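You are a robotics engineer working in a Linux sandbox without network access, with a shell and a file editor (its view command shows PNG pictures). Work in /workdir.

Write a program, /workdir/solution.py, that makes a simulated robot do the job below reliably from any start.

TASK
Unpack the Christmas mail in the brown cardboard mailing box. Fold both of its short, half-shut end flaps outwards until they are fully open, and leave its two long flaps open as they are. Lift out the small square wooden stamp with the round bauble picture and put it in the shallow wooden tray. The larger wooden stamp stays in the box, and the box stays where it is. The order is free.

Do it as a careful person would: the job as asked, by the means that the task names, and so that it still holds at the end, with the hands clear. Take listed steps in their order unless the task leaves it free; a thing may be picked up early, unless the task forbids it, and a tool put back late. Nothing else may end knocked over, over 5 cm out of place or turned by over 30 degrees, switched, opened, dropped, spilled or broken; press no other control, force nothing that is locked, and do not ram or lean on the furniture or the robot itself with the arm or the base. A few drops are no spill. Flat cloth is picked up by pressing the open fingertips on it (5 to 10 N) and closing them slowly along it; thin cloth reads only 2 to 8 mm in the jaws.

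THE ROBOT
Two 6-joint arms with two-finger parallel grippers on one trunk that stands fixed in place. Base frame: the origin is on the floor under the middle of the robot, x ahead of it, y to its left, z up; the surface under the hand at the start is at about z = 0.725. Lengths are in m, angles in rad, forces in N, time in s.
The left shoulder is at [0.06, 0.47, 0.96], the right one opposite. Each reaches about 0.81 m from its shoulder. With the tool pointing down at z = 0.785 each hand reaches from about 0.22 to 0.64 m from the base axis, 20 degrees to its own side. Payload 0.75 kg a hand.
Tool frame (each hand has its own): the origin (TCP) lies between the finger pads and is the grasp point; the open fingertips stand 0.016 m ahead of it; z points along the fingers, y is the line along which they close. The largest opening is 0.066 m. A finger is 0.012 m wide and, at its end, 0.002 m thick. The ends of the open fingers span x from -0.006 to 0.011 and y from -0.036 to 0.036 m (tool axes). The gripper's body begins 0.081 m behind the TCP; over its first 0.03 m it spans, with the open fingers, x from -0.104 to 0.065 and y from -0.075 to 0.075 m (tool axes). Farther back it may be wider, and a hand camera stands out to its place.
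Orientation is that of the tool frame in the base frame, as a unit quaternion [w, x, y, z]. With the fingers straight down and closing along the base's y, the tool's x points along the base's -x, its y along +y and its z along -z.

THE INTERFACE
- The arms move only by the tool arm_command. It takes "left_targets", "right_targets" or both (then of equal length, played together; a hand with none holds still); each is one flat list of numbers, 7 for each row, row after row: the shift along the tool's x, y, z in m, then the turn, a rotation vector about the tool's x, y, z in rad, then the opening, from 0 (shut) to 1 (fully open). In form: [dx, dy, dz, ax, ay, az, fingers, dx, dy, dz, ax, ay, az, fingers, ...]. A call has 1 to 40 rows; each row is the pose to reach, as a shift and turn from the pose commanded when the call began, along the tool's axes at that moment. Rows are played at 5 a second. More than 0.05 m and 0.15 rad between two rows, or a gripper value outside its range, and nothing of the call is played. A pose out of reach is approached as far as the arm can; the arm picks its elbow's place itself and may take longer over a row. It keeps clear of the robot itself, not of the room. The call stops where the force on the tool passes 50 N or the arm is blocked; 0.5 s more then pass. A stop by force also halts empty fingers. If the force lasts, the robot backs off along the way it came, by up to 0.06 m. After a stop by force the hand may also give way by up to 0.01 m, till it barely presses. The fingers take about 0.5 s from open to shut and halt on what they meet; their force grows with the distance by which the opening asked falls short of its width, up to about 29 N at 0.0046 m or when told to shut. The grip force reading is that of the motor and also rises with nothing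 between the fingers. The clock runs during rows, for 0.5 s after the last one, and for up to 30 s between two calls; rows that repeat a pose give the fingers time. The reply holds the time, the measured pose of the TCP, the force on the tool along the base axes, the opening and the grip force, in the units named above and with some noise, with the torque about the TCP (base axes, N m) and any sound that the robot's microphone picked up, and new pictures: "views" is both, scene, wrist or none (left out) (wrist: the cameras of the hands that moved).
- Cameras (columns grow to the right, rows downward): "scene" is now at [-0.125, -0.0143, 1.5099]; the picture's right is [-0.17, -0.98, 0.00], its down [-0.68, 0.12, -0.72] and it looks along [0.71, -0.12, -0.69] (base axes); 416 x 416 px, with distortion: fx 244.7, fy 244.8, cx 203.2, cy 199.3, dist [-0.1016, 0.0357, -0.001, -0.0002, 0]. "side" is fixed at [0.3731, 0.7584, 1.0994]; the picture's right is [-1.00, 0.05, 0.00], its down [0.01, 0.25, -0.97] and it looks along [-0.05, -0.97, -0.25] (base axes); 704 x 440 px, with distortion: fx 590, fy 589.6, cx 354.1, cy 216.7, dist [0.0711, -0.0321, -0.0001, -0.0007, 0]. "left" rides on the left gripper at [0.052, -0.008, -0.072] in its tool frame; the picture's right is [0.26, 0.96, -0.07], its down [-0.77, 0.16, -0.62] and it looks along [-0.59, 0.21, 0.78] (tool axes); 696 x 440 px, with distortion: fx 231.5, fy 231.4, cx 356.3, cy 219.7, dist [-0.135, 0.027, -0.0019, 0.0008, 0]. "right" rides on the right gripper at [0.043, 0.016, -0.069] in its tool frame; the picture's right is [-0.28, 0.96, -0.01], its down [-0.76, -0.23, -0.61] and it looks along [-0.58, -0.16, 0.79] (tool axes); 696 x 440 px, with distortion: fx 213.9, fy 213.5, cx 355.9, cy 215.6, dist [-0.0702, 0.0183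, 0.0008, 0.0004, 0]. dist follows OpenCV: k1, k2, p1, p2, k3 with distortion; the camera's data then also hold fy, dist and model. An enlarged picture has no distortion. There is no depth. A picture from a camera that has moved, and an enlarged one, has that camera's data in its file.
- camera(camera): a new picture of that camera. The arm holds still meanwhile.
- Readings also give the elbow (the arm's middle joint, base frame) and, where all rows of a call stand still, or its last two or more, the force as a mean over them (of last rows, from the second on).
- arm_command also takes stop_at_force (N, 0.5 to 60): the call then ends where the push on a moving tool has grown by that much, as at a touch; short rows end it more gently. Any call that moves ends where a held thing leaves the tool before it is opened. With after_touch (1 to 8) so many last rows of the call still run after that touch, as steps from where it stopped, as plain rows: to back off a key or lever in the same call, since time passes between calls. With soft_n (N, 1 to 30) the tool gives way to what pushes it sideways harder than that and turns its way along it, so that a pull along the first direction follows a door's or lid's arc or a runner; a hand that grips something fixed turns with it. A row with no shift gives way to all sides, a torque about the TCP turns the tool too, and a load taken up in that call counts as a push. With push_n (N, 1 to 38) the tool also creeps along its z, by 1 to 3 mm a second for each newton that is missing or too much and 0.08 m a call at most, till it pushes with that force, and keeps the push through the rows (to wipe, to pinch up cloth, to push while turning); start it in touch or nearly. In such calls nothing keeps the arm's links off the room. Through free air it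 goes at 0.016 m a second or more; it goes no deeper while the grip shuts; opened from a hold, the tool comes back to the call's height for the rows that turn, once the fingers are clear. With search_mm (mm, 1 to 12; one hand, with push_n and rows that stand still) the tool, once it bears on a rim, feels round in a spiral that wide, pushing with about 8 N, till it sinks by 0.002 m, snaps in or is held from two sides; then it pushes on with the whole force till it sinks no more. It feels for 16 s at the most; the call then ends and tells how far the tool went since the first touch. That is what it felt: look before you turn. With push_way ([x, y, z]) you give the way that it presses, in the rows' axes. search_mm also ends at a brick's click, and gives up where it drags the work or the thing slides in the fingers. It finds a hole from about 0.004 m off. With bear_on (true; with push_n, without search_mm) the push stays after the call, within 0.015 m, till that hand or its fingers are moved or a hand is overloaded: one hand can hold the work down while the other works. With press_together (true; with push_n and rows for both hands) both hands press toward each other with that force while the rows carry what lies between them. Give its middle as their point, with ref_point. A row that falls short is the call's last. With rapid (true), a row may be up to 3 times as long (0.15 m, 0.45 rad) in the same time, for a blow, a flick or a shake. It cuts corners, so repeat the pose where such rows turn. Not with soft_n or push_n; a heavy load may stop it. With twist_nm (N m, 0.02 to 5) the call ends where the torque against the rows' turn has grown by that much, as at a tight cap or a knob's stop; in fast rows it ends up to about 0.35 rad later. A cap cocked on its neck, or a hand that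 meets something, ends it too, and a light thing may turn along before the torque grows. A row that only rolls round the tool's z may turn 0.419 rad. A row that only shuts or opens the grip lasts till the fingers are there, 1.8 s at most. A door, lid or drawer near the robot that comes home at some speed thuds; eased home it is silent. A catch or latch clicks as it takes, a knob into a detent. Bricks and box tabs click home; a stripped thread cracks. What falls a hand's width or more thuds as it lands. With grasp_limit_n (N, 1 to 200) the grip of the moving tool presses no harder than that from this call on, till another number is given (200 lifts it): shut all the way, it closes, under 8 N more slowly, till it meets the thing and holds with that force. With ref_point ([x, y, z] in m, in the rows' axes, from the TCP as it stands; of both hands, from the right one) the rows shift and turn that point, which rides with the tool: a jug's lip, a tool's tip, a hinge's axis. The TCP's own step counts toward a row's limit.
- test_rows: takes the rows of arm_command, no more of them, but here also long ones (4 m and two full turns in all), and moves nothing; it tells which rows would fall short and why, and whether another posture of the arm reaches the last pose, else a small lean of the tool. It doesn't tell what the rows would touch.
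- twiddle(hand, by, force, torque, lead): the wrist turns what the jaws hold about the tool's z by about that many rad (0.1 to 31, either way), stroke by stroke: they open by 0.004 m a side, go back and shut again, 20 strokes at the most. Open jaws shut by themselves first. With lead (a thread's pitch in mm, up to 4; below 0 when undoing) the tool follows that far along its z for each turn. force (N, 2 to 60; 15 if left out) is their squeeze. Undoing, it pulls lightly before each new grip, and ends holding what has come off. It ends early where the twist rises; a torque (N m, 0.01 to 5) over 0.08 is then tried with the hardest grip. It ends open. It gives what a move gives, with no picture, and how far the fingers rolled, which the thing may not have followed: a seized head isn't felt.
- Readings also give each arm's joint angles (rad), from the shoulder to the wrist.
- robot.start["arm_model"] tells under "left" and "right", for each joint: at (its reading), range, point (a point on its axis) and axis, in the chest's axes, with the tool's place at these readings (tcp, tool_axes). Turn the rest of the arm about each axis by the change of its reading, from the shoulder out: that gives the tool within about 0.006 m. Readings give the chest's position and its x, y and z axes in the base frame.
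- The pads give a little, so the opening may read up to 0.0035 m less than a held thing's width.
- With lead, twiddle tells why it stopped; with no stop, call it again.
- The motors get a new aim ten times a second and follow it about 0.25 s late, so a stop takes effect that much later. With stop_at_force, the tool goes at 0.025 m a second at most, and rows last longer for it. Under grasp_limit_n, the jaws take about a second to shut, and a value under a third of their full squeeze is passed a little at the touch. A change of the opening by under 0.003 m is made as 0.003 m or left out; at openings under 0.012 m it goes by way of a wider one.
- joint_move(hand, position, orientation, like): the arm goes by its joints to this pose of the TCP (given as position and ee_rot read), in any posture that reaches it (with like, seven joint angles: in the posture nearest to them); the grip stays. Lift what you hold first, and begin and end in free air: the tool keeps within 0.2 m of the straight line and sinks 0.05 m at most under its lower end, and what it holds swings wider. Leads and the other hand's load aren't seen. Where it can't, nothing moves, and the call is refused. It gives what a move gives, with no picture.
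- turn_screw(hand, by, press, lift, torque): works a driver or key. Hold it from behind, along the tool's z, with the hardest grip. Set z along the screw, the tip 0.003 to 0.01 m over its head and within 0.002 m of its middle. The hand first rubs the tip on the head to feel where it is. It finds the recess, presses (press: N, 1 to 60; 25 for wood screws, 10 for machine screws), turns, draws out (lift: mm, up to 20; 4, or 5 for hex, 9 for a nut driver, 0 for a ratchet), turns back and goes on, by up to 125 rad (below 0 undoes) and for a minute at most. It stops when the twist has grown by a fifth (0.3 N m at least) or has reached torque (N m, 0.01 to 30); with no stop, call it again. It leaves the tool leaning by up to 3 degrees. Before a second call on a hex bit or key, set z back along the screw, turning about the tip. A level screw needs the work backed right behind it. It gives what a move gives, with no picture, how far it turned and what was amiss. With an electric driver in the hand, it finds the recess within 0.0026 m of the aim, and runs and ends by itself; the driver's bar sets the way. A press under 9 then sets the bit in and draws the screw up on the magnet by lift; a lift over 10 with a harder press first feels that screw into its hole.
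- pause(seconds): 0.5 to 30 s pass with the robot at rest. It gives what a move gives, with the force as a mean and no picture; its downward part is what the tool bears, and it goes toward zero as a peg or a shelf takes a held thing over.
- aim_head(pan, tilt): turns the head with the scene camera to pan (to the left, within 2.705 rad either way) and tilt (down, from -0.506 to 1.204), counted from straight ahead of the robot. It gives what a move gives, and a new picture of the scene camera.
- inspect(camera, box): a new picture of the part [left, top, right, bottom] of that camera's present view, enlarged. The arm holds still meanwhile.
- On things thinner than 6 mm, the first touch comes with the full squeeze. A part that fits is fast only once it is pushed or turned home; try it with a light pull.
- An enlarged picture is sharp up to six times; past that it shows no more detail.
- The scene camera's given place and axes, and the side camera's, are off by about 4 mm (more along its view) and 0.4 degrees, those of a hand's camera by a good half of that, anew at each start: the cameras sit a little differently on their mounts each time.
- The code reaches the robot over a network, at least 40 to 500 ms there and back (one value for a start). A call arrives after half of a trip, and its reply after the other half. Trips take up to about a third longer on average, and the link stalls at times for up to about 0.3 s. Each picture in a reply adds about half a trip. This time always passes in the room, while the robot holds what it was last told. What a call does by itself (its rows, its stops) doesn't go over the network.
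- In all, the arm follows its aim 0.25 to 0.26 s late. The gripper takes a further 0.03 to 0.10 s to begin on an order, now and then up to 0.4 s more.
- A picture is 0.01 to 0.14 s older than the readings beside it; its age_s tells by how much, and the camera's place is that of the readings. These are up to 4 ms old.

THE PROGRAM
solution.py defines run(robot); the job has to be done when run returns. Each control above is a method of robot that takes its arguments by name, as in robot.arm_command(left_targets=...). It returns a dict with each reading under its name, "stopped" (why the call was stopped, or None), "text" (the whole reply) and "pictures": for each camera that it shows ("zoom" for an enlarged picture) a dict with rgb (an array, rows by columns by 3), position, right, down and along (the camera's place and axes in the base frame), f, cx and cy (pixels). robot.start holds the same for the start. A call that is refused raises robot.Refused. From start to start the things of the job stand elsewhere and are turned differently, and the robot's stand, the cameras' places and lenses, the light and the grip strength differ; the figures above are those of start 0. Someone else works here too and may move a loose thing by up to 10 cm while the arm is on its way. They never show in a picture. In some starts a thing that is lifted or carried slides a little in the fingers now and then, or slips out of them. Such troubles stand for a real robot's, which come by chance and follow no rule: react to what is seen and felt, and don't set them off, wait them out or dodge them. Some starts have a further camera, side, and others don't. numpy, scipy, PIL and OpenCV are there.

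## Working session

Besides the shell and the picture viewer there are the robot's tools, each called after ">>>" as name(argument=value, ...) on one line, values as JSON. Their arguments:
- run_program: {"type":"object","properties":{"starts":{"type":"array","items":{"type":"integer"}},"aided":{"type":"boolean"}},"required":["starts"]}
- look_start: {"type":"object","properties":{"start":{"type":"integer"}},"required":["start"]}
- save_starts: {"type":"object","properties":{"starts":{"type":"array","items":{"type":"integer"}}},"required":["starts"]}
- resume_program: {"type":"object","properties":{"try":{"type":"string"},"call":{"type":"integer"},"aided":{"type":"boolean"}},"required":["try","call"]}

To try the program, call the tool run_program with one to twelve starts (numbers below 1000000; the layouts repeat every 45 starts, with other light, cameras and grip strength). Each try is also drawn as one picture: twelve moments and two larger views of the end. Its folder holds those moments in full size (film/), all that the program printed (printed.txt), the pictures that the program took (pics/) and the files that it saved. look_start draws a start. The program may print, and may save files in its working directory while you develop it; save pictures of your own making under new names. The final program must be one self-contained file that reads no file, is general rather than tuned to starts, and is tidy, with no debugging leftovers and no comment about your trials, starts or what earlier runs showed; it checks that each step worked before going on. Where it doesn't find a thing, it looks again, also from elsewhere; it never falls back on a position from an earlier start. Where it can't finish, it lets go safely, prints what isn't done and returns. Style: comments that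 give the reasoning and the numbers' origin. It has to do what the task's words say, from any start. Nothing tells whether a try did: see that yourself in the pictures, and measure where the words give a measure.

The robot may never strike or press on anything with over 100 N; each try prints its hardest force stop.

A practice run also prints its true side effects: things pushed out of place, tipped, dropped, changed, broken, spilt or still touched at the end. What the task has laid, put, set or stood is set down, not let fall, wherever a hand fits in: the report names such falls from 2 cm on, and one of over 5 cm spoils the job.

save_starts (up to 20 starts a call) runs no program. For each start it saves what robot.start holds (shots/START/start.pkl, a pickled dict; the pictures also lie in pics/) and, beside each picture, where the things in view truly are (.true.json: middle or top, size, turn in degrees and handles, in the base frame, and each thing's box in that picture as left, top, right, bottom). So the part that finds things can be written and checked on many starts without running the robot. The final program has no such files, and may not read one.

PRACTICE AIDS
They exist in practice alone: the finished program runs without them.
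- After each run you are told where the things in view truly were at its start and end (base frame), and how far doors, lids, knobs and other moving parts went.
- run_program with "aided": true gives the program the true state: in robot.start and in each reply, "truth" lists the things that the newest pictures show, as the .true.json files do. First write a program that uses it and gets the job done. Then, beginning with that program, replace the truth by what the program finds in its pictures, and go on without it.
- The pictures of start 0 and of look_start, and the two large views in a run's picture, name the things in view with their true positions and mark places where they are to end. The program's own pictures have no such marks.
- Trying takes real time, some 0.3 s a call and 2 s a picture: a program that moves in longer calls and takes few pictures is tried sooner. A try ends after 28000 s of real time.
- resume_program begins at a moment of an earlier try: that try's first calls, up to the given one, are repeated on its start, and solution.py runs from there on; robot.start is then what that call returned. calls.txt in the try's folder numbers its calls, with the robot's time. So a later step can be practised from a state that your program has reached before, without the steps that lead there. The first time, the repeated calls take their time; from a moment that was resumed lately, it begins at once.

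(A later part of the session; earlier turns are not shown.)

View /workdir/dev/v.png

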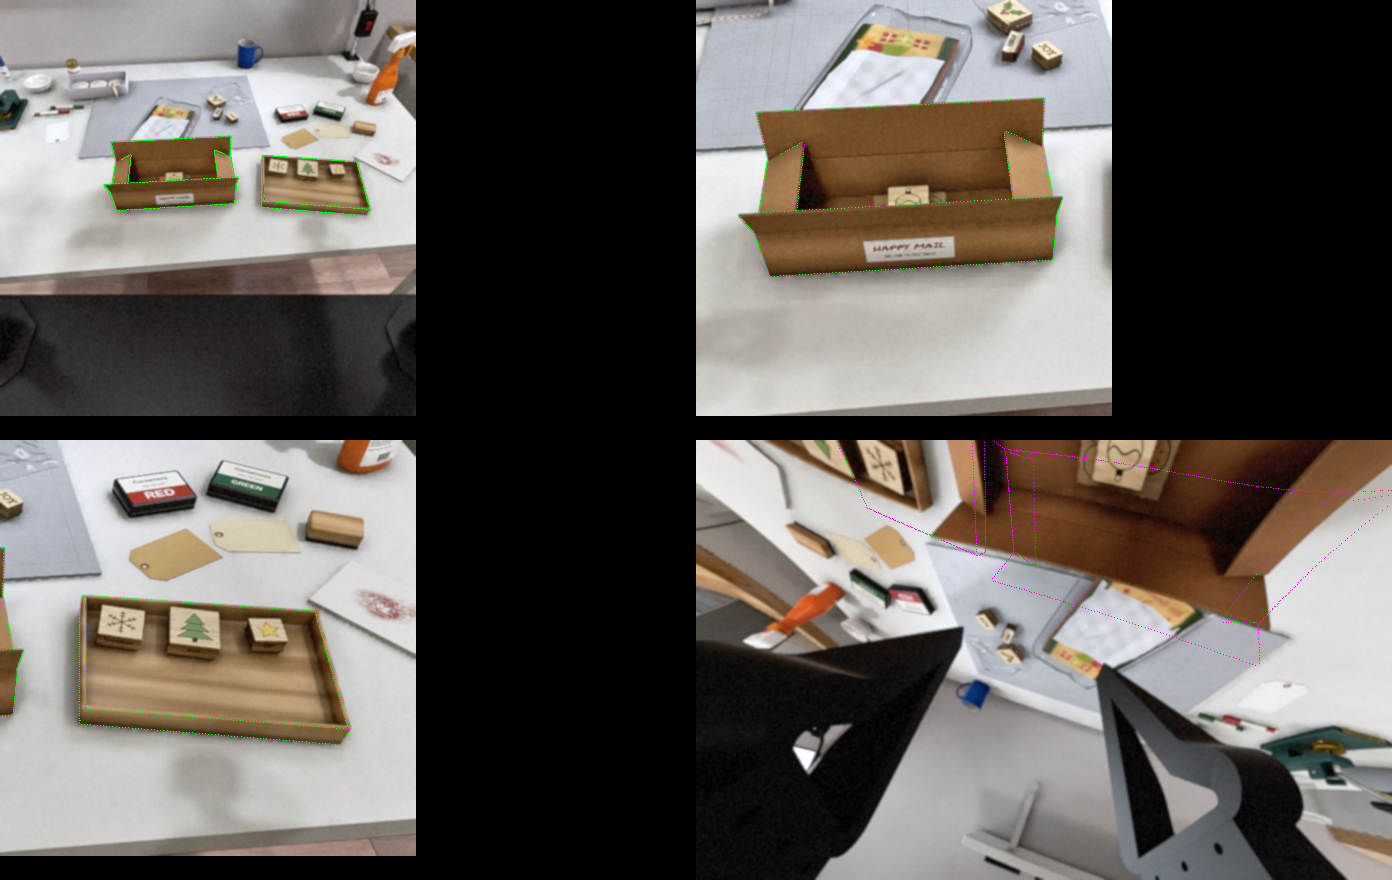

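```bash
cd /workdir/dev && wc -l p*.py && cat p1_vision.py
```

```text
  664 p1_vision.py
  166 p2_arm.py
  180 p3_plan.py
  396 p4_job.py
 1406 total
"""Unpack the mailing box: fold out its end flaps and put the bauble stamp in the tray.

The box, the tray and the stamp are modelled as a few blocks whose edges are fitted to the
pictures. The head camera finds them; a hand camera adds the scale and tells how that hand
truly lies against its readings. As a rule neither arm reaches both the box and the tray, so
the left hand sets the stamp down on bare table between them and the right hand takes it on.
"""
import contextlib
import itertools
from dataclasses import dataclass, replace

import cv2
import numpy as np
from scipy.optimize import minimize
from scipy.spatial.transform import Rotation

X, Y, Z = np.eye(3)
DEG = np.pi / 180
DOWN = np.diag([-1.0, 1.0, -1.0])  # fingers down, closing along the base's y
OPENING = 0.066
TIP = 0.016  # the fingertips stand this far ahead of the TCP


class Trouble(Exception):
    """A step did not work; the text says which."""


class Slip(Trouble):
    """The robot stopped since it no longer feels what was between the fingers."""


def turn(vector):
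    return cv2.Rodrigues(np.asarray(vector, float))[0]


def turn_of(matrix):
    return Rotation.from_matrix(matrix).as_rotvec()


def unit(vectors):
    return vectors / (np.linalg.norm(vectors, axis=-1, keepdims=True) + 1e-12)


def best_of(results):
    """Of tuples that begin with a score."""
    return max(results, key=lambda result: result[0])


def wrap(angle, period=2 * np.pi):
    return (angle + period / 2) % period - period / 2


# ---------------------------------------------------------------------------------------------
# Models. A block is a 4 x 3 array: its middle, then its three half axes.
# ---------------------------------------------------------------------------------------------

CARD = 0.003  # single-wall corrugated card


def block(middle, size):
    return np.vstack([middle, np.diag(size) / 2])


def moved(blocks, p, R):
    blocks = np.array(blocks) @ R.T
    blocks[:, 0] += p
    return blocks


@dataclass
class Thing:
    x: float
    y: float
    z: float
    yaw: float

    @property
    def place(self):
        return np.array([self.x, self.y, self.z])

    @property
    def axes(self):
        return turn(Z * self.yaw)

    def local(self, points):
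        return (points - self.place) @ self.axes

    def placed(self, blocks):
        return moved(blocks, self.place, self.axes)


@dataclass
class Container(Thing):
    """Stands on the table at height z, with its length along its own y."""
    length: float
    width: float
    height: float

    def walls(self, wall, floor, end_height):
        parts = [block(Z * floor / 2, [self.width, self.length, floor])]
        for side in (-1, 1):
            parts.append(block([side * (self.width - wall) / 2, 0, self.height / 2],
                               [wall, self.length, self.height]))
            parts.append(block([0, side * (self.length - wall) / 2, end_height / 2],
                               [self.width, wall, end_height]))
        return parts

    def covers(self, points, margin=0.0):
        half = np.array([self.width, self.length]) / 2 + margin
        return (np.abs(self.local(points)[..., :2]) < half).all(-1)

    def at_height(self, z, eye):
        """The copy standing at height z that looks just the same from the eye."""
        k = (z - eye[2]) / (self.z - eye[2])
        x, y, _ = eye + k * (self.place - eye)
        return replace(self, x=x, y=y, z=z, length=k * self.length, width=k * self.width,
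                       height=k * self.height)


@dataclass
class Box(Container):
    """Flap angles count from shut. These are first guesses; the pictures correct them."""
    left: float = 30 * DEG
    right: float = 30 * DEG
    front: float = 115 * DEG
    back: float = 100 * DEG
    end_flap: float = 0.43  # flap lengths over the box's width: a little under a half
    long_flap: float = 0.47

    OUTWARD = {"left": Y, "right": -Y, "front": -X, "back": X}

    @property
    def top(self):
        return self.z + self.height + self.long_flap * self.width

    def flap(self, name):
        """Hinge middle, length and half of the hinge line of a flap, in the box's frame."""
        out = self.OUTWARD[name]
        if name in ("left", "right"):  # these fold in under the long flaps, between the walls
            return (out * (self.length - CARD) / 2 + Z * (self.height - CARD),
                    self.end_flap * self.width, X * (self.width / 2 - 2 * CARD))
        return (out * (self.width - CARD) / 2 + Z * self.height,
                self.long_flap * self.width, Y * (self.length - CARD) / 2)

    def blocks(self, without=None):
        parts = self.walls(CARD, CARD, self.height - CARD)
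        for name, out in self.OUTWARD.items():
            if name != without:
                hinge, length, across = self.flap(name)
                cos, sin = np.cos(getattr(self, name)), np.sin(getattr(self, name))
                half = (Z * sin - out * cos) * length / 2
                parts.append([hinge + half, half, across, (out * sin + Z * cos) * CARD / 2])
        return self.placed(parts)


@dataclass
class Tray(Container):
    BOARD = 0.006  # thickness of its walls and its floor
    RIM = 0.004  # the rim is rounded, so its outline is that of a thinner wall

    def blocks(self):
        return self.placed(self.walls(self.RIM, self.BOARD, self.height))


@dataclass
class Stamp(Thing):
    """Its place is the middle of its top face, the only face with clear edges all round."""
    side: float
    rubber_up: bool = False  # as it may land after a fall

    THICK = 0.023  # wood and rubber; good to 3 mm, and setting down feels for the rest
    RUBBER = 0.92  # the rubber's side over the wood's
    RING = 0.306  # radius of the bauble in the picture over the stamp's side
    RING_SHIFT = 0.08  # it sits off the middle by this share, to leave room for its cap

    def blocks(self):
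        side = self.side * (self.RUBBER if self.rubber_up else 1)
        return self.placed([block([0, 0, 0], [side, side, 0.0002])])


@dataclass
class Offset:
    """How a hand lies against its readings: a shift, and a turn about the TCP, in base axes."""
    x: float = 0.0
    y: float = 0.0
    z: float = 0.0
    ax: float = 0.0
    ay: float = 0.0
    az: float = 0.0

    def unknown(self, share=1.0):
        """Its numbers for a fit. The robot's description gives some millimetres and 2 to 6
        degrees; from one posture to another they change by a share of that."""
        return [(self, "x y z", share * 0.007), (self, "ax ay az", share * 0.06)]

    def true(self, p, R):
        return p + [self.x, self.y, self.z], turn([self.ax, self.ay, self.az]) @ R

    def read(self, p, R):
        return p - [self.x, self.y, self.z], turn([self.ax, self.ay, self.az]).T @ R


def corners(blocks):
    signs = np.array(list(itertools.product((-1, 1), repeat=3)))
    return blocks[:, :1] + signs @ blocks[:, 1:]


def finger_blocks(gap):
    """The two wedge-shaped fingers as stairs, in the tool's frame."""
    parts = []
    for side, back in itertools.product((-1, 1), np.arange(1, 9) * 0.011):
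        grown = min(back, 0.06)  # they widen over their first 6 cm, to 54 by 28 mm
        wide, thick = 0.012 + 0.7 * grown, 0.002 + 0.43 * grown
        parts.append(block([0.002, side * (gap + thick) / 2, TIP - back + 0.0055],
                           [wide, thick, 0.011]))
    return np.array(parts)


def hand_points(gap):
    """Points every 6 mm along the edges of the hand's parts, in the tool's frame.

    The spans are those of the robot's description; the shape between them is the hand's
    outline as seen from the side.
    """
    bracket = moved([block([0, 0, 0], [0.046, 0.044, 0.024])], [-0.084, 0, -0.112], turn(25 * DEG * Y))
    parts = [*finger_blocks(gap), *bracket,
             block([0, 0, -0.084], [0.04, 0.152, 0.024]),  # the fingers' rail
             block([0.043, 0, -0.082], [0.044, 0.056, 0.022]),  # the camera, on either hand
             block([-0.01, 0, -0.16], [0.1, 0.08, 0.1])]  # motor and wrist
    points = []
    for part in corners(np.array(parts)):
        for a, bit in itertools.product(range(8), (1, 2, 4)):
            if not a & bit:
                count = int(np.linalg.norm(part[a] - part[a | bit]) / 0.006) + 1
                points.append(np.linspace(part[a], part[a | bit], count + 1))
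    points = np.vstack(points)
    return points[np.unique(np.round(points / 0.005), axis=0, return_index=True)[1]]


def distances(points, blocks):
    """From each point to the nearest block; 0 inside one."""
    half = np.linalg.norm(blocks[:, 1:], axis=2)
    local = (points - blocks[:, :1]) @ unit(blocks[:, 1:]).transpose(0, 2, 1)
    return np.linalg.norm(np.maximum(np.abs(local) - half[:, None], 0), axis=2).min(0)


def first_hits(blocks, eye, points):
    """Where the ray to each point first meets a block: 1 at the point, inf if nowhere."""
    inverse = np.linalg.inv(blocks[:, 1:])
    origin, ray = (eye - blocks[:, :1]) @ inverse, (points - eye) @ inverse + 1e-12
    a, b = (-1 - origin) / ray, (1 - origin) / ray
    enter, leave = np.minimum(a, b).max(2), np.maximum(a, b).min(2)
    return np.where((enter < leave) & (enter > 0), enter, np.inf).min(0)


# ---------------------------------------------------------------------------------------------
# Pictures, and fitting the models to them
# ---------------------------------------------------------------------------------------------

def sample(image, pixels):
    grid = pixels.astype(np.float32).reshape(len(pixels), -1, 2)
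    values = cv2.remap(image, grid, None, cv2.INTER_LINEAR)
    return values.reshape(pixels.shape[:-1] + image.shape[2:])


def plane(thing, half_x, half_y, step):
    """A level grid of points round a thing's place; rows run along its x."""
    xs, ys = np.arange(-half_x, half_x, step), np.arange(-half_y, half_y, step)
    return thing.place + xs[:, None, None] * thing.axes[:, 0] + ys[:, None] * thing.axes[:, 1]


def white_of(rgb):
    """The table is the largest bright thing in a view from above, so it is the white card."""
    darkest = rgb.min(2)
    return np.maximum(np.median(rgb[darkest >= np.percentile(darkest, 75)], axis=0), 0.01)


class View:
    """A picture with its camera and that camera's white. A hand's also has the read tool pose."""

    def __init__(self, picture, white, tool=None, offset=None, gap=OPENING):
        self.eye = np.array(picture["position"], float)
        axes = np.array([picture["right"], picture["down"], picture["along"]]).T
        self.axes = Rotation.from_matrix(axes).as_matrix()
        self.focal = np.array([picture["f"], picture.get("fy", picture["f"])])
        self.centre = np.array([picture["cx"], picture["cy"]])
        self.distortion = np.array(picture.get("dist", np.zeros(5)), float)
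        self.tool, self.offset, self.own_offset = tool, offset, Offset()
        # What hides the view rides with the tool; 4 mm more covers the camera's mounting.
        self.in_the_way = finger_blocks(gap - 0.004) if gap else np.array(
            [*finger_blocks(0.036), block(Z * 0.012, [0.064, 0.064, 0.034])])

        rgb = cv2.GaussianBlur(np.float32(picture["rgb"] / white), (0, 0), 0.8)
        rgb /= white_of(rgb).mean()  # the exposure changes from picture to picture
        self.rgb = rgb
        self.tone = np.sqrt(180 * rgb + 8)  # the root evens out contrast in light and shade
        red, green, blue = cv2.split(cv2.GaussianBlur(rgb, (0, 0), 0.8))
        self.warmth = (red - blue) / (red + blue + 0.04)  # table 0, card and wood over 0.25
        self.brown = ((self.warmth > 0.2) & (red > 0.9 * green)).astype(np.float32)
        self.red = (red > 2.7 * green + 0.02).astype(np.float32)  # card up to 2.3, rubber from 3.4
        self.bare = ((np.abs(self.warmth) < 0.12) & (green > 0.45)).astype(np.float32)
        # The robot is dark and colourless; edges on it or beside it are not the model's.
        robot = ((green < 0.3) & (self.warmth < 0.1)).astype(np.uint8)
        robot = cv2.morphologyEx(robot, cv2.MORPH_OPEN, np.ones((7, 7), np.uint8))
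        self.clear = 1 - cv2.dilate(robot, np.ones((9, 9), np.uint8))

    def true_tool(self):
        return self.own_offset.true(*self.offset.true(*self.tool))

    def fingers(self):
        return () if self.tool is None else moved(self.in_the_way, *self.true_tool())

    def pose(self):
        if self.tool is None:
            return self.eye, self.axes
        p, R = self.true_tool()
        change = R @ self.tool[1].T
        return p + change @ (self.eye - self.tool[0]), change @ self.axes

    def project(self, points):
        eye, axes = self.pose()
        d = (points - eye) @ axes
        depth = np.maximum(d[..., 2], 1e-3)
        x, y = d[..., 0] / depth, d[..., 1] / depth
        k1, k2, p1, p2, k3 = self.distortion
        r2 = np.minimum(x * x + y * y, 6.0)  # the polynomial means nothing outside the picture
        gain = 1 + r2 * (k1 + r2 * (k2 + r2 * k3))
        bent = [x * gain + 2 * p1 * x * y + p2 * (r2 + 2 * x * x),
                y * gain + 2 * p2 * x * y + p1 * (r2 + 2 * y * y)]
        return np.stack(bent, -1) * self.focal + self.centre


class Edges:
    """Points along the visible outlines of blocks, each matched to an edge in a picture."""

    def __init__(self, blocks, view, reach, others=(), gap=0.007):
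        self.view = view
        eye, axes = view.pose()
        self.index, self.local, along = self.outlines(blocks, eye, gap)
        points = self.points(blocks)
        out = unit(np.cross(points - eye, along))
        out *= np.sign(np.sum(out * (points - blocks[self.index, 0]), 1))[:, None]

        # An edge shows where the ray that just misses it goes on for 5 mm or more.
        solids = np.array([*blocks, *others, *view.fingers()])
        far = np.linalg.norm(points - eye, axis=1)
        beyond = (first_hits(solids, eye, points + 0.0003 * out) - 1) * far
        pixels = view.project(points)
        normal = unit(view.project(points + 0.001 * along) - pixels)[:, ::-1] * [1, -1]
        outward = view.project(points + 0.001 * out) - pixels
        # Misses count in pixels, or close up in tenths of gap: the model is no truer than that.
        per_mm = np.sum(normal * outward, 1)
        normal *= np.copysign(np.clip(100 * gap * np.abs(per_mm), 1, 3), per_mm)[:, None]
        keep = ((beyond > 0.005) & ((points - eye) @ axes[:, 2] > 0.45 * far)
                & (sample(view.clear, pixels) > 0))
        shift, strength = self.search(pixels, normal, np.isinf(beyond), reach)
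        self.index, self.local, self.normal = self.index[keep], self.local[keep], normal[keep]
        self.found, self.strength = (pixels + shift[:, None] * normal)[keep], strength[keep]

    @staticmethod
    def outlines(blocks, eye, gap):
        """Points on the edges between a face that looks at the eye and one that does not."""
< truncated lines 369-385 >
...ch normal: its shift and strength (0-1)."""
        steps = np.arange(-reach - 1, reach + 1.01, 0.5)
        sideways = np.array([-2, 0, 2])[:, None] * (normal[:, ::-1] * [1, -1])[:, None, None]
        grid = (pixels[:, None] + steps[:, None] * normal[:, None])[:, :, None] + sideways
        profile, clear = sample(self.view.tone, grid).mean(2), sample(self.view.clear, grid).min(2)
        slope = profile[:, 2:] - profile[:, :-2]
        # Against the table, blue rises and the inner side is brown, which rules out shadows.
        # Other edges may go either way.
        inside = sample(self.view.warmth, grid[:, 1:-1, 1] - 2.5 * normal[:, None])
        size = np.where(against_table[:, None],
                        1.5 * np.maximum(slope[..., 2], 0) * np.clip(inside / 0.15, 0, 1) ** 2,
                        np.linalg.norm(slope, axis=2))
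        before, at, after, steps = size[:, :-2], size[:, 1:-1], size[:, 2:], steps[2:-2]
        peak = (at >= before) & (at > after) & (clear[:, :-4] * clear[:, 4:] > 0)
        best = np.arange(len(pixels)), (at * peak * np.exp(-(steps / reach) ** 2)).argmax(1)
        bend = np.minimum(before[best] - 2 * at[best] + after[best], -1e-6)
        fine = np.clip(0.25 * (before[best] - after[best]) / bend, -0.25, 0.25)
        # Grain alone gives slopes of up to about 0.15.
        return steps[best[1]] + fine, np.clip((at[best] - 0.15) / 0.5, 0, 1) * peak[best]

    def points(self, blocks):
        parts = blocks[self.index]
        return parts[:, 0] + np.einsum("ni,nij->nj", self.local, parts[:, 1:])

    def misses(self, blocks):
        off = self.view.project(self.points(blocks)) - self.found
        return np.sum(off * self.normal, 1) / np.sum(self.normal ** 2, 1)


def agreement(blocks, view, others=(), gap=0.007):
    """The share of the visible outline that lies on an edge; under 30 points count for less."""
    edges = Edges(blocks, view, 3, others, gap)
    near = np.exp(-(edges.misses(blocks) / 1.5) ** 2)
    return float(np.sum(edges.strength * near) / max(len(near), 30))


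def fit(things, views, free, reaches, others=(), gap=0.007):
    """Adjust things, in place, till their outlines lie on the pictures' edges.

    free lists (object, names of its numbers, how far each is likely to be off); reaches gives
    the search width in pixels for each round. Returns the agreement in the worst view.
    """
    unknowns = [(owner, name) for owner, names, _ in free for name in names.split()]
    stiffness = np.array([spread ** -2.0 for _, names, spread in free for _ in names.split()])

    def blocks_for(numbers):
        for (owner, name), number in zip(unknowns, numbers):
            setattr(owner, name, float(number))
        return np.concatenate([thing.blocks() for thing in things])

    def misses_for(numbers):
        blocks = blocks_for(numbers)
        return np.concatenate([edges.misses(blocks) for edges in matches])

    values = first = np.array([getattr(owner, name) for owner, name in unknowns])
    for reach in reaches:
        matches = [Edges(blocks_for(values), view, reach, others, gap) for view in views]
        strength = np.concatenate([edges.strength for edges in matches])
        misses = misses_for(values)
        slopes = np.array([misses_for(values + 1e-5 * nudge) - misses
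                           for nudge in np.eye(len(values))]) / 1e-5
        step = np.zeros(len(values))
        for share in (0.6, 0.3, 0.2, 0.2, 0.2):  # ever less patient with wrong matches
            left = (misses + step @ slopes) / max(0.8, share * reach)
            weights = strength / (1 + left ** 2) ** 2 / max(1, reach / 4) ** 2
            step = -np.linalg.solve((slopes * weights) @ slopes.T + np.diag(stiffness),
                                    slopes @ (weights * misses) + stiffness * (values - first))
        values = values + step
    return min(agreement(blocks_for(values), view, others, gap) for view in views)


FINE = (5, 4, 3, 2, 2)
NEAR = (12, 9, 7) + FINE
WIDE = (24, 24, 16) + NEAR  # 24 pixels are 6 degrees in a hand camera


def brown_rectangles(view, area):
    """Up to three brown, oblong patches of the box's and tray's size on the plane of area."""
    step = 0.005
    grid = plane(area, 0.4, 0.7, step)
    brown = sample(view.brown, view.project(grid))
    best, shapes = np.full(brown.shape, -1.0), np.zeros(brown.shape + (2,))
    window = plane(Thing(0, 0, 0, 0), 0.3, 0.3, step)
    for length, yaw in itertools.product(0.24 * 1.1 ** np.arange(8), np.arange(-90, 90, 10) * DEG):
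        shape = Container(0, 0, 0, yaw, length, 0.68 * length, 0)
        inside = shape.covers(window)
        rim = shape.covers(window, 0.02) & ~inside
        score = cv2.filter2D(brown, -1, inside / inside.sum() - rim / rim.sum(),
                             borderType=cv2.BORDER_CONSTANT)
        shapes[score > best] = length, yaw
        best = np.maximum(best, score)
    found = []
    while len(found) < 3 and best.max() > 0.4:
        at = np.unravel_index(best.argmax(), best.shape)
        length, yaw = shapes[at]
        found.append(Container(*grid[at], yaw, length, 0.68 * length, 0))
        best[found[-1].covers(grid, 0.05)] = -1
    return found


def fit_shape(thing, view, reaches):
    """Fit place and size at a given table height, which one camera alone cannot tell."""
    return fit([thing], [view], [(thing, "x y length", 0.03), (thing, "yaw", 0.2),
                                 (thing, "width", 0.1 * thing.width),
                                 (thing, "height", 0.1 * thing.height)], reaches)


def fit_place(thing, view, reaches, other):
    return fit([thing], [view], [(thing, "x y", 0.02), (thing, "yaw", 0.1)], reaches, other.blocks())


def cover_brown(thing, view):
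    """Shift, turn and scale a guess till its silhouette holds most brown and least else."""
    gain = 2 * view.brown - 1

    def changed(by):
        k = 1 + 3 * by[3]  # the factors 3 and 6 make all four move the rim about alike
        return replace(thing, x=thing.x + by[0], y=thing.y + by[1], yaw=thing.yaw + 6 * by[2],
                       length=k * thing.length, width=k * thing.width, height=k * thing.height)

    def loss(by):
        mask = np.zeros(gain.shape, np.uint8)
        for pixels in view.project(corners(changed(by).blocks())):
            cv2.fillConvexPoly(mask, cv2.convexHull(np.int32(16 * pixels)), 1, shift=4)
        return -gain[mask > 0].sum()

    simplex = 0.02 * np.vstack([np.zeros(4), np.eye(4)])
    return changed(minimize(loss, simplex[0], method="Nelder-Mead", bounds=[(-0.08, 0.08)] * 4,
                            options={"initial_simplex": simplex, "maxfev": 150}).x)


def best_shape(guesses, view):
    guesses = [cover_brown(guess, view) for guess in guesses]
    scores = [fit_shape(guess, view, (7,) + FINE) for guess in guesses]
    return guesses[int(np.argmax(scores))] if scores and max(scores) > 0.7 else None


def find_box(view, patches, **flaps):
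    """Seen from the head, the box with its flaps covers more table than it stands on."""
    guesses = []
    for patch, twist in itertools.product(patches, (-12 * DEG, 12 * DEG)):
        length = 0.87 * patch.length
        x, y, _ = patch.at_height(patch.z + 0.2 * length, view.eye).place
        guesses.append(Box(x, y, patch.z, patch.yaw + twist, length, 0.38 * length, 0.23 * length,
                           **flaps))
    return best_shape(guesses, view)


def find_tray(view, patches, box):
    guesses = []
    for patch, ratio in itertools.product(patches, (0.6, 0.72)):
        if np.isinf(first_hits(box.blocks(), view.eye, patch.place[None])):  # not the box's own
            x, y, _ = patch.at_height(patch.z + 0.014, view.eye).place
            guesses.append(Tray(x, y, patch.z, patch.yaw, patch.length, ratio * patch.length, 0.025))
    return best_shape(guesses, view)


def measure_flaps(box, view):
    """Try every angle of each end flap, since a fit only finds what is near, then refine."""
    angles = np.arange(0, 181, 3) * DEG
    for name in ("left", "right"):
        scores = [agreement(replace(box, **{name: angle}).blocks(), view) for angle in angles]
        setattr(box, name, angles[np.argmax(scores)])
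    return fit([box], [view], [(box, "x y", 0.003), (box, "yaw", 0.02),
                               (box, "left right", 3 * DEG)], FINE)


def rings(view, grid, radii):
    """The three best thin dark circles on a grid of 1 mm: (contrast, middle, radius)."""
    pixels = view.project(grid)
    light = np.log(cv2.GaussianBlur(sample(view.rgb[..., 0].copy(), pixels), (0, 0), 0.7) + 0.05)

    def shifted(image, by):
        return cv2.warpAffine(image, np.array([[1, 0, -by[1]], [0, 1, -by[0]]]),
                              image.shape[::-1], borderMode=cv2.BORDER_REPLICATE)

    spokes = [np.array([np.cos(a), np.sin(a)]) for a in np.arange(16) * np.pi / 8]
    dips = [np.minimum(shifted(light, 2.5 * s), shifted(light, -2.5 * s)) - light for s in spokes]
    best, size = np.zeros_like(light), np.zeros_like(light)
    for radius in radii:
        around = np.sort([shifted(d, 1000 * radius * s) for d, s in zip(dips, spokes)], axis=0)
        score = around[3:6].mean(0)  # the bauble's cap and its wavy line spoil up to three spokes
        size[score > best] = radius
        best = np.maximum(best, score)
    best *= cv2.blur(sample(view.warmth - 2 * view.red, pixels), (15, 15)) > 0.1  # on wood alone
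    found = []
    for _ in range(3):
        at = np.unravel_index(best.argmax(), best.shape)
        found.append((float(best[at]), grid[at], float(size[at])))
        best[np.linalg.norm(grid - grid[at], axis=2) < 0.01] = 0
    return found


def square_round(view, middle, radius):
    """The stamp's top face round a ring: the square whose inside differs most from outside."""
    along = np.linspace(-0.42, 0.42, 12)[:, None]
    normals = np.array([X, Y, -X, -Y])[:, None]
    border = normals / 2 + along * np.cross(Z, normals)
    best, best_contrast = None, -1.0
    for yaw, share in itertools.product(np.arange(0, 360, 4) * DEG, (0.96, 1.0, 1.04)):
        side, axes = share * radius / Stamp.RING, turn(Z * yaw)
        stamp = Stamp(*(middle + Stamp.RING_SHIFT * side * axes[:, 0]), yaw, side)
        inner, outer = (sample(view.tone, view.project(stamp.place + (side * border + by * normals) @ axes.T))
                        for by in (-0.0015, 0.0015))
        contrast = np.sqrt(np.linalg.norm((inner - outer).mean(1), axis=1)).sum()
        if contrast > best_contrast:
            best, best_contrast = stamp, contrast
    return best


def bauble_likeness(view, stamp):
    """Correlation of the top face with a drawn bauble: ring, wavy line, cap and loop."""
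    drawing = np.zeros((200, 200), np.float32)  # 200 pixels to the side, the cap downwards
    middle, radius = 100 - round(200 * Stamp.RING_SHIFT), round(200 * Stamp.RING)
    across = np.arange(-radius, radius)
    cv2.circle(drawing, (100, middle), radius, 1, 3)
    cv2.polylines(drawing, [np.int32(np.c_[100 + across, middle + 2 + 10 * np.cos(across / 11)])], False, 1, 3)
    cv2.rectangle(drawing, (88, middle + radius), (112, middle + radius + 20), 1, -1)
    cv2.circle(drawing, (100, middle + radius + 31), 11, 1, 3)
    drawing = cv2.resize(drawing, (50, 50), interpolation=cv2.INTER_AREA)[3:-3, 3:-3]
    grid = plane(stamp, 0.4301 * stamp.side, 0.4301 * stamp.side, stamp.side / 50)
    seen = -sample(view.tone, view.project(grid))[..., 0]
    drawing, seen = (cv2.GaussianBlur(image, (0, 0), 1.2) - cv2.GaussianBlur(image, (0, 0), 4)
                     for image in (drawing, seen))
    return max(unit(np.rot90(drawing, k).ravel()) @ unit(seen.ravel()) for k in range(4))


def fit_stamp(stamp, views, others, spread):
    """Pale wood isn't browner than its shadow, so the table is put in as just another block."""
    table = block(stamp.place - 0.2 * Z, [2, 2, 0.01])
    return fit([stamp], views, [(stamp, "x y", 0.003), (stamp, "yaw", 0.1)]
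               + [(stamp, *entry) for entry in spread.items()], (3, 3, 2, 2), [*others, table], 0.003)


def find_bauble(view, grid, others, sides):
    """The wooden square with the bauble on it, as it would lie on the grid's plane, or None."""
    for contrast, middle, radius in rings(view, grid, np.arange(*sides, 0.0015) * Stamp.RING):
        if contrast > 0.01:
            stamp = square_round(view, middle, radius)
            fit_stamp(stamp, [view], others, {"side": 0.002})
            if bauble_likeness(view, stamp) > 0.45:  # other round drawings reach about 0.25
                return stamp
    return None


def find_rubber(view, grid, others, sides):
    """The same for the red square that the stamp shows when it lies upside down."""
    red = np.uint8(cv2.blur(sample(view.red, view.project(grid)), (5, 5)) > 0.5)
    for outline in cv2.findContours(red, cv2.RETR_EXTERNAL, cv2.CHAIN_APPROX_SIMPLE)[0]:
        points = grid[outline[:, 0, 1], outline[:, 0, 0]]
        middle, size, yaw = cv2.minAreaRect(np.float32(points[:, :2]))
        filled = 1e-6 * cv2.contourArea(outline) > 0.75 * np.prod(size)
        size = np.array(size) / Stamp.RUBBER
        # Seen at a slant, the rubber's own edge makes the patch up to a fifth longer.
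        if filled and sides[0] < size.min() < sides[1] and size.max() < 1.3 * size.min():
            stamp = Stamp(*middle, points[0, 2], yaw * DEG, size.min(), rubber_up=True)
            fit_stamp(stamp, [view], others, {"side": 0.002})
            return stamp
    return None


def free_spots(grid, free, least, ample):
    """(Cost, point) every 14 mm of a 2 mm grid, where all is free for the least way round."""
    room = 0.002 * cv2.distanceTransform(np.pad(np.uint8(free), 1), cv2.DIST_L2, 5)[1:-1, 1:-1]
    grid, room = grid[::7, ::7], room[::7, ::7]
    return [(0.5 * max(ample - r, 0), p) for p, r in zip(grid[room > least], room[room > least])]


def tray_spots(view, tray, side):
    floor = replace(tray, z=tray.z + tray.BOARD)
    grid = plane(floor, tray.width / 2 - tray.BOARD, tray.length / 2 - tray.BOARD, 0.002)
    tone = cv2.GaussianBlur(sample(view.tone, view.project(grid)), (0, 0), 0.7)
    # The grain runs lengthwise, so along its length the bare floor hardly changes.
    change = np.linalg.norm(np.gradient(tone, axis=1), axis=2)
    taken = cv2.morphologyEx(np.uint8(change > 0.4), cv2.MORPH_OPEN, np.ones((2, 2), np.uint8))
    taken = cv2.morphologyEx(taken, cv2.MORPH_CLOSE, np.ones((1, 20), np.uint8))
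    return free_spots(grid, taken == 0, 0.71 * side, 0.06)  # 0.71: half the stamp's diagonal


def table_spots(view, area, side):
    """Bare table is pale and smooth; its edge shows as a step, whatever the floor's colour."""
    grid = plane(area, 0.2, 0.25, 0.002)
    pixels = view.project(grid)
    tone = cv2.GaussianBlur(sample(view.tone, pixels).mean(2), (0, 0), 1)
    free = (sample(view.bare, pixels) > 0.5) & (np.hypot(*np.gradient(tone)) < 0.15)
    return free_spots(grid, free, 0.71 * side, 0.05)
```

```bash
cd /workdir/dev && cat p4_job.py
```

```text
# ---------------------------------------------------------------------------------------------
# The job
# ---------------------------------------------------------------------------------------------

FLAP_OPEN = 114 * DEG  # as far out as the wider of the two open long flaps
ROUNDS = 24  # three or four for the flaps, two carries and the last look; the rest are retries


class Job:
    def __init__(self, robot):
        self.robot = robot
        self.arms = Arm(robot, "left"), Arm(robot, "right")
        self.white = white_of(robot.start["pictures"]["scene"]["rgb"])
        self.calibration = {}
        self.box = self.tray = self.stamp = self.side = self.grasp = self.planner = None
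        self.head = self.box_view = self.tray_view = self.table_view = None
        self.doubts, self.set_down = set(), False
        self.undone = ["the left flap", "the right flap", "the stamp"]

    def nearest(self, thing):
        return sorted(self.arms, key=lambda arm: np.linalg.norm(arm.shoulder - thing.place))

    def other(self, arm):
        return self.arms[arm is self.arms[0]]

    @property
    def held(self):
        return any(arm.holds for arm in self.arms)

    @property
    def middle(self):
        """The part of the table where the two arms' reaches overlap."""
        return Thing(0.35, 0, self.box.z, 0)

    def doubt(self, worried, worry):
        """Break a step off, but not twice running: the head has by then looked, and knows best."""
        if worried and worry not in self.doubts:
            self.doubts.add(worry)
            raise Trouble(worry)
        self.doubts.discard(worry)

    # Moving about

    def travel(self, arm, pose):
        """Straight up out of whatever the hand is in, then across above the box."""
        if self.planner and arm.pose[0][2] < self.planner.safe_z - 0.02:
            arm.move(*self.planner.way_up(arm, arm.pose))
        if not arm.holds:
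            arm.release()
        arm.move(pose)

    def park(self, arm):
        """Ahead of its own shoulder, high and a little outwards, a hand hides nothing."""
        place = arm.shoulder * [1, 1.1, 1] + [0.26, 0, 0.14]
        if np.linalg.norm(arm.pose[0] - place) > 0.03:
            self.travel(arm, (place, DOWN))

    # Looking with the head

    def zoom(self, point, half):
        """An enlarged head picture that shows half metres to each side of a point."""
        reach = half / np.linalg.norm(point - self.head.eye) * self.head.focal[0]
        middle = np.clip(self.head.project(point), reach, np.array(self.head.brown.shape[::-1]) - reach)
        box = [int(v) for v in (*(middle - reach), *(middle + reach))]
        return View(self.robot.inspect(camera="scene", box=box)["pictures"]["zoom"], self.white)

    def search_table(self, pan):
        """Find box and tray anywhere on the part of the table that the head is turned to."""
        # Till a hand has measured it, the table is taken as a forearm under the starting hands.
        z = self.box.z if self.box else np.mean(
            [self.robot.start[arm.side + "_position"][2] for arm in self.arms]) - 0.29
        flaps = {"left": self.box.left, "right": self.box.right} if self.box else {}
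        self.head = View(self.robot.aim_head(pan=pan, tilt=0.9)["pictures"]["scene"], self.white)
        area = Thing(*turn(Z * pan) @ [0.5, 0, z], 0)
        view = self.zoom(area.place, 0.62)
        patches = brown_rectangles(view, area)
        box = find_box(view, patches, **flaps)
        tray = box and find_tray(view, patches, box)
        if tray and self.planner:  # they were moved, and keep the sizes already measured
            box, tray = (replace(old, x=new.x, y=new.y, yaw=new.yaw)
                         for old, new in ((self.box, box), (self.tray, tray)))
        return tray and self.confirm(box, tray)

    def confirm(self, box, tray):
        """Fit both in closer pictures, measure the flaps, and keep the result if it is good."""
        box, tray = replace(box), replace(tray)
        box_view, tray_view = (self.zoom(thing.place + 0.03 * Z, 0.28) for thing in (box, tray))
        if not self.planner:
            fit_shape(box, box_view, NEAR)
            fit_shape(tray, tray_view, NEAR)
        for reaches in (NEAR, WIDE):
            fit_place(box, box_view, reaches, tray)
            # Right fits score 0.83 or more; a box that is some centimetres off, up to 0.7.
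            if measure_flaps(box, box_view) > 0.75 and fit_place(tray, tray_view, reaches, box) > 0.7:
                self.box, self.tray, self.box_view, self.tray_view = box, tray, box_view, tray_view
                return True
        return False

    def survey(self):
        """With the hands out of the way, see where box and tray now are and how the flaps stand."""
        for arm in self.arms:
            self.park(arm)
        known = self.planner and self.confirm(self.box, self.tray)
        if not known and not any(self.search_table(pan) for pan in (0.0, 0.3, -0.3)):
            raise Trouble("the box and the tray were not both found")
        if not self.planner:
            self.measure_height()
        self.planner = Planner(self.box, self.tray)

    # Looking with the hands

    def view_from_above(self, arm, point, z):
        """The hand camera sees past the fingers when the TCP stands a little short of the point."""
        self.travel(arm, arm.leaned(np.array([point[0] - 0.04, point[1], z]), DOWN))
        return arm.view()

    def views_into_box(self, arm):
        along = 0.04 * self.box.axes[:, 1]
        return [self.view_from_above(arm, self.box.place + shift, self.box.top + 0.09)
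                for shift in (along, -along)]

    def measure_height(self):
        """The head alone can't tell a near, small box from a far, large one; with a hand it can."""
        arm, eye = self.nearest(self.box)[0], self.box_view.eye
        view = self.view_from_above(arm, self.box.place, arm.pose[0][2])
        results = []
        for z in self.box.z + np.arange(-0.12, 0.13, 0.03):
            box, view.offset = self.box.at_height(z, eye), Offset()
            score = fit([box], [self.box_view, view], [(box, "x y z length width height", 0.1),
                        *view.offset.unknown()], WIDE, self.tray.at_height(z, eye).blocks())
            results.append((score, box, view.offset))
        score, box, view.offset = best_of(results)
        if score < 0.68:  # right heights score 0.8 or more, wrong ones up to 0.65
            raise Trouble("the hand and the head don't agree on the box")
        self.box, arm.offset = box, view.offset
        views = [view] + self.views_into_box(arm)
        free = [(box, "x y z length width height", 0.02), (box, "yaw front back", 0.05),
                (box, "end_flap long_flap", 0.01), *arm.offset.unknown()]
        free += [entry for view in views for entry in view.own_offset.unknown(0.15)]
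        fit([box], [self.box_view] + views, free, NEAR, self.tray.at_height(box.z, eye).blocks())
        self.tray = self.tray.at_height(box.z, eye)
        self.calibration[arm] = arm.offset

    def calibrate(self, arm):
        """Find how the second hand lies, from how it sees the tray and the box."""
        between = (self.tray.place + self.box.place) / 2 - 0.08 * X
        views = [self.view_from_above(arm, point, self.planner.safe_z + 0.04)
                 for point in (self.tray.place - 0.04 * X, between)]
        results = []
        for z, ax, ay in itertools.product((-0.01, 0.01), (-0.04, 0.04), (-0.04, 0.04)):
            tray, offset = replace(self.tray), Offset(z=z, ax=ax, ay=ay)
            free = offset.unknown(2)
            for view in views:
                view.offset, view.own_offset = offset, Offset()
                free += view.own_offset.unknown(0.15)
            fit([self.box, tray], views, free, WIDE)
            # These views also tell the tray's height, which the head sees poorly.
            free += [(tray, "x y length width height", 0.005), (tray, "z", 0.002)]
            score = fit([self.box, tray], [self.tray_view] + views, free, NEAR)
            results.append((score, tray, offset))
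        score, tray, offset = best_of(results)
        if score < 0.58:  # right fits score 0.65 or more, most wrong ones up to 0.5
            raise Trouble(f"the {arm.side} hand doesn't see box and tray where they were")
        self.tray, arm.offset, self.calibration[arm] = tray, offset, offset

    def look(self, arm, at):
        """Correct the hand's offset for this posture, and see that a thing hasn't been moved."""
        view, things, results = arm.view(), [self.box, self.tray], []
        for share, reaches in ((0.3, NEAR), (0.5, WIDE)):
            view.offset = replace(self.calibration[arm])
            results.append((fit(things, [view], view.offset.unknown(share), reaches), view.offset))
        view.offset = best_of(results)[1]
        if at:
            seen, other = replace(at), things[isinstance(at, Box)]
            score = fit([seen], [view], [(seen, "x y length width height", 0.002)], FINE, other.blocks())
            self.doubt(score < 0.6, f"the {type(at).__name__.lower()} may have been moved")
        arm.offset = view.offset
        return view

    def approach(self, plan, thing):
        if plan.arm not in self.calibration:
            self.calibrate(plan.arm)
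        self.travel(plan.arm, plan.way_in[0])
        self.look(plan.arm, thing)
        if any(plan.arm.spare_reach(pose) < -0.005 for pose in plan.work):
            raise Trouble(f"the {plan.arm.side} hand lies otherwise than was planned for")

    # The flaps

    def open_flap(self, name):
        plan = self.planner.flap(self.arms, name)
        if not plan:
            raise Trouble(f"no hand gets at the {name} flap")
        arm = plan.arm
        self.approach(plan, self.box)
        arm.move(*plan.way_in[1:])
        arm.settle(plan.way_in[-1], 0.003)
        try:
            for number in range(len(plan.work)):  # a call for each, so that no error adds up
                for _ in range(4):
                    with contextlib.suppress(Slip):  # the loose card has only lost touch
                        self.flap_step(plan, number)
                        break
        finally:
            arm.release()
        arm.move(*plan.way_out)

    @staticmethod
    def flap_step(plan, number):
        arm, pose = plan.arm, plan.work[number]
        if number not in plan.closed:
            arm.release()
        if number in plan.closed[:1] and arm.width > FLAP_GAP + 0.003:
            arm.settle(pose, 0.003)
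            # The last steps are the least that the gripper makes, so the box isn't jerked.
            gaps = FLAP_GAP + 0.0032 * np.array([14, 10, 7, 5, 4, 3, 2, 1, 0])
            arm.grip(*gaps[gaps < arm.width])
        else:
            arm.move(pose, step=0.01)

    # The stamp

    def container_of(self, point):
        return next((thing for thing in (self.box, self.tray) if thing.covers(point)), None)

    @property
    def sides(self):
        """What the stamp's side may seem to be: it fits the fingers, which then measure it."""
        return (0.8 * self.side, 1.2 * self.side) if self.side else (0.032, 0.064)

    def place_stamp(self, stamp, views, spread):
        """Fit its height too, from two views or from its size. Returns the agreement."""
        stamp.side = self.side or stamp.side
        return fit_stamp(stamp, views, self.planner.blocks,
                         {"z": 0.005, "side": 0.0005 if self.side else spread})

    def stamp_in_box(self):
        """Look from above with a hand; it may lie on the larger stamp or beside it."""
        arm, box = self.nearest(self.box)[0], self.box
        views = self.views_into_box(arm)
        for view in views:
            view.offset = replace(self.calibration[arm])
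            fit([box], [view], view.offset.unknown(0.15), NEAR, self.tray.blocks())
        floor, results = plane(box, box.width / 2, box.length / 2, 0.001) + CARD * Z, []
        for layers, view, find in itertools.product((2, 1), views, (find_bauble, find_rubber)):
            stamp = find(view, floor + layers * Stamp.THICK * Z, box.blocks(), self.sides)
            if stamp:
                results.append((self.place_stamp(stamp, views, 0.005), stamp))
        return results and best_of(results)[1]

    def stamp_outside(self):
        """Look with the head on the table and in the tray: where it last was, then all round."""
        for step in itertools.product((0, -0.18, 0.18), (0, -0.18, 0.18), [0]):
            point = (self.stamp or self.box).place + step
            point[2] = self.box.z + Stamp.THICK + Tray.BOARD * self.tray.covers(point)
            view, grid = self.zoom(point, 0.14), plane(Thing(*point, 0), 0.12, 0.12, 0.001)
            for find in (find_bauble, find_rubber) if self.grasp else (find_bauble,):
                stamp = find(view, grid, self.planner.blocks, self.sides)
                if stamp and not self.box.covers(stamp.place):
                    return stamp
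        return None

    def locate_stamp(self):
        looks = [self.stamp_in_box, self.stamp_outside]
        if self.stamp and not self.box.covers(self.stamp.place):
            looks.reverse()
        stamp = looks[0]() or looks[1]()
        if not stamp:
            raise Trouble("the bauble stamp was not found")
        self.stamp = stamp

    def sight_stamp(self, view):
        """Place the stamp as this hand sees it, from close above."""
        old = self.stamp
        find = find_rubber if old.rubber_up else find_bauble
        new = find(view, plane(old, 0.05, 0.05, 0.001), self.planner.blocks, self.sides)
        if not new or np.linalg.norm(new.place - old.place) > 0.02:
            raise Trouble("the stamp is no longer where it was")
        self.stamp = replace(new, side=old.side)
        self.place_stamp(self.stamp, [view], 0.001)

    def pick(self, plan):
        arm, hold = plan.arm, plan.hold
        self.approach(plan, self.container_of(self.stamp.place))
        arm.move(*plan.way_in[1:])
        self.sight_stamp(arm.view())
        yaw = hold.yaw + wrap(self.stamp.yaw - hold.yaw, np.pi / 2)
        p, R = replace(hold, yaw=yaw).pose(self.stamp.place)
        arm.settle((p + (GRIP_DEPTH + 0.01) * Z, R))
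        arm.move((p, R), step=0.008)
        if arm.pose[0][2] > p[2] + 0.003:
            arm.move((p, R), step=0.008)
        self.set_down = False
        arm.grip(0)
        if not 0.8 < arm.width / self.stamp.side < 1.15 + abs(hold.skew):
            arm.release()
            raise Trouble("the fingers did not close on the stamp's sides")
        self.side = self.side or arm.width + 0.001  # the pads give by about that much
        self.grasp = plan
        arm.move(*self.planner.way_up(arm, (p, R)))

    def deliver(self, plan, check=True):
        arm, (p, R) = plan.arm, plan.work[0]
        target = self.container_of(p)
        if target and check:
            self.approach(plan, target)
        else:
            self.travel(arm, plan.way_in[0])
        arm.move(*plan.way_in[1:], (p + 0.016 * Z, R))
        arm.touch_down()
        too_high = arm.pose[0][2] > p[2] + 0.018  # by the thickness of another stamp
        self.doubt(too_high and check, "something may lie where the stamp was to go")
        arm.grip(arm.width + 0.016)
        self.stamp.x, self.stamp.y, _ = p
        self.set_down = True
        arm.move(*self.planner.way_up(arm, arm.pose))

    def plan_delivery(self, grasp):
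        """Into the tray if this hand reaches it, else onto the table for the other hand."""
        spots = [(cost + 0.1 * np.linalg.norm(p - self.tray.place), p)
                 for cost, p in tray_spots(self.tray_view, self.tray, self.stamp.side)]
        plan = self.planner.put_down(grasp, self.stamp, spots)
        if not plan:
            spots = table_spots(self.table_view, self.middle, self.stamp.side)
            spots = [(cost + 0.03 * abs(p[1]), p) for cost, p in spots]
            plan = self.planner.put_down(grasp, self.stamp, spots, self.other(grasp.arm))
        return plan

    def carry_stamp(self):
        grasps = [self.grasp] if self.held else (
            self.planner.grasp(arm, self.stamp, cramped)
            for cramped in (False, True) for arm in self.nearest(self.tray))
        for grasp in filter(None, grasps):
            delivery = self.plan_delivery(grasp)
            if delivery:
                break
        else:
            raise Trouble("no hand can take the stamp toward the tray")
        self.park(self.other(grasp.arm))
        try:
            if not self.held:
                self.pick(grasp)
            self.deliver(delivery)
        except Slip:
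            self.stamp.x, self.stamp.y, _ = grasp.arm.pose[0]
            raise

    # The whole

    def advance(self):
        """Look at how things stand, and do the next thing that is still to do."""
        self.survey()
        flaps = [name for name in ("left", "right") if getattr(self.box, name) < FLAP_OPEN]
        self.undone = [f"the {name} flap" for name in flaps] + ["the stamp"]
        if flaps and not self.held:
            self.open_flap(flaps[0])
            return
        self.table_view = self.zoom(self.middle.place, 0.28)
        if not self.held:
            self.locate_stamp()
        if self.set_down and self.tray.covers(self.stamp.place, -0.02):
            self.undone.remove("the stamp")
        else:
            self.carry_stamp()

    def clear_hands(self):
        """A stamp that is still held goes back to where it was taken from."""
        if self.held:
            self.deliver(self.grasp, check=False)
        for arm in self.arms:
            self.park(arm)

    def attempt(self, step):
        """Whether the step went through. A fit that runs wild ends in a numerical error."""
        try:
            step()
        except (Trouble, self.robot.Refused, ValueError, cv2.error) as trouble:
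            print("Broke off:", trouble)
            return False
        return True


def run(robot):
    job = Job(robot)
    for _ in range(ROUNDS):
        job.attempt(job.advance)
        if not job.undone:
            break
    if not any(job.attempt(job.clear_hands) for _ in range(3)):
        job.undone.append("clearing the hands")
    if job.undone:
        print("Not done:", ", ".join(job.undone))
    else:
        print("Done: both end flaps are open and the bauble stamp lies in the tray.")
```

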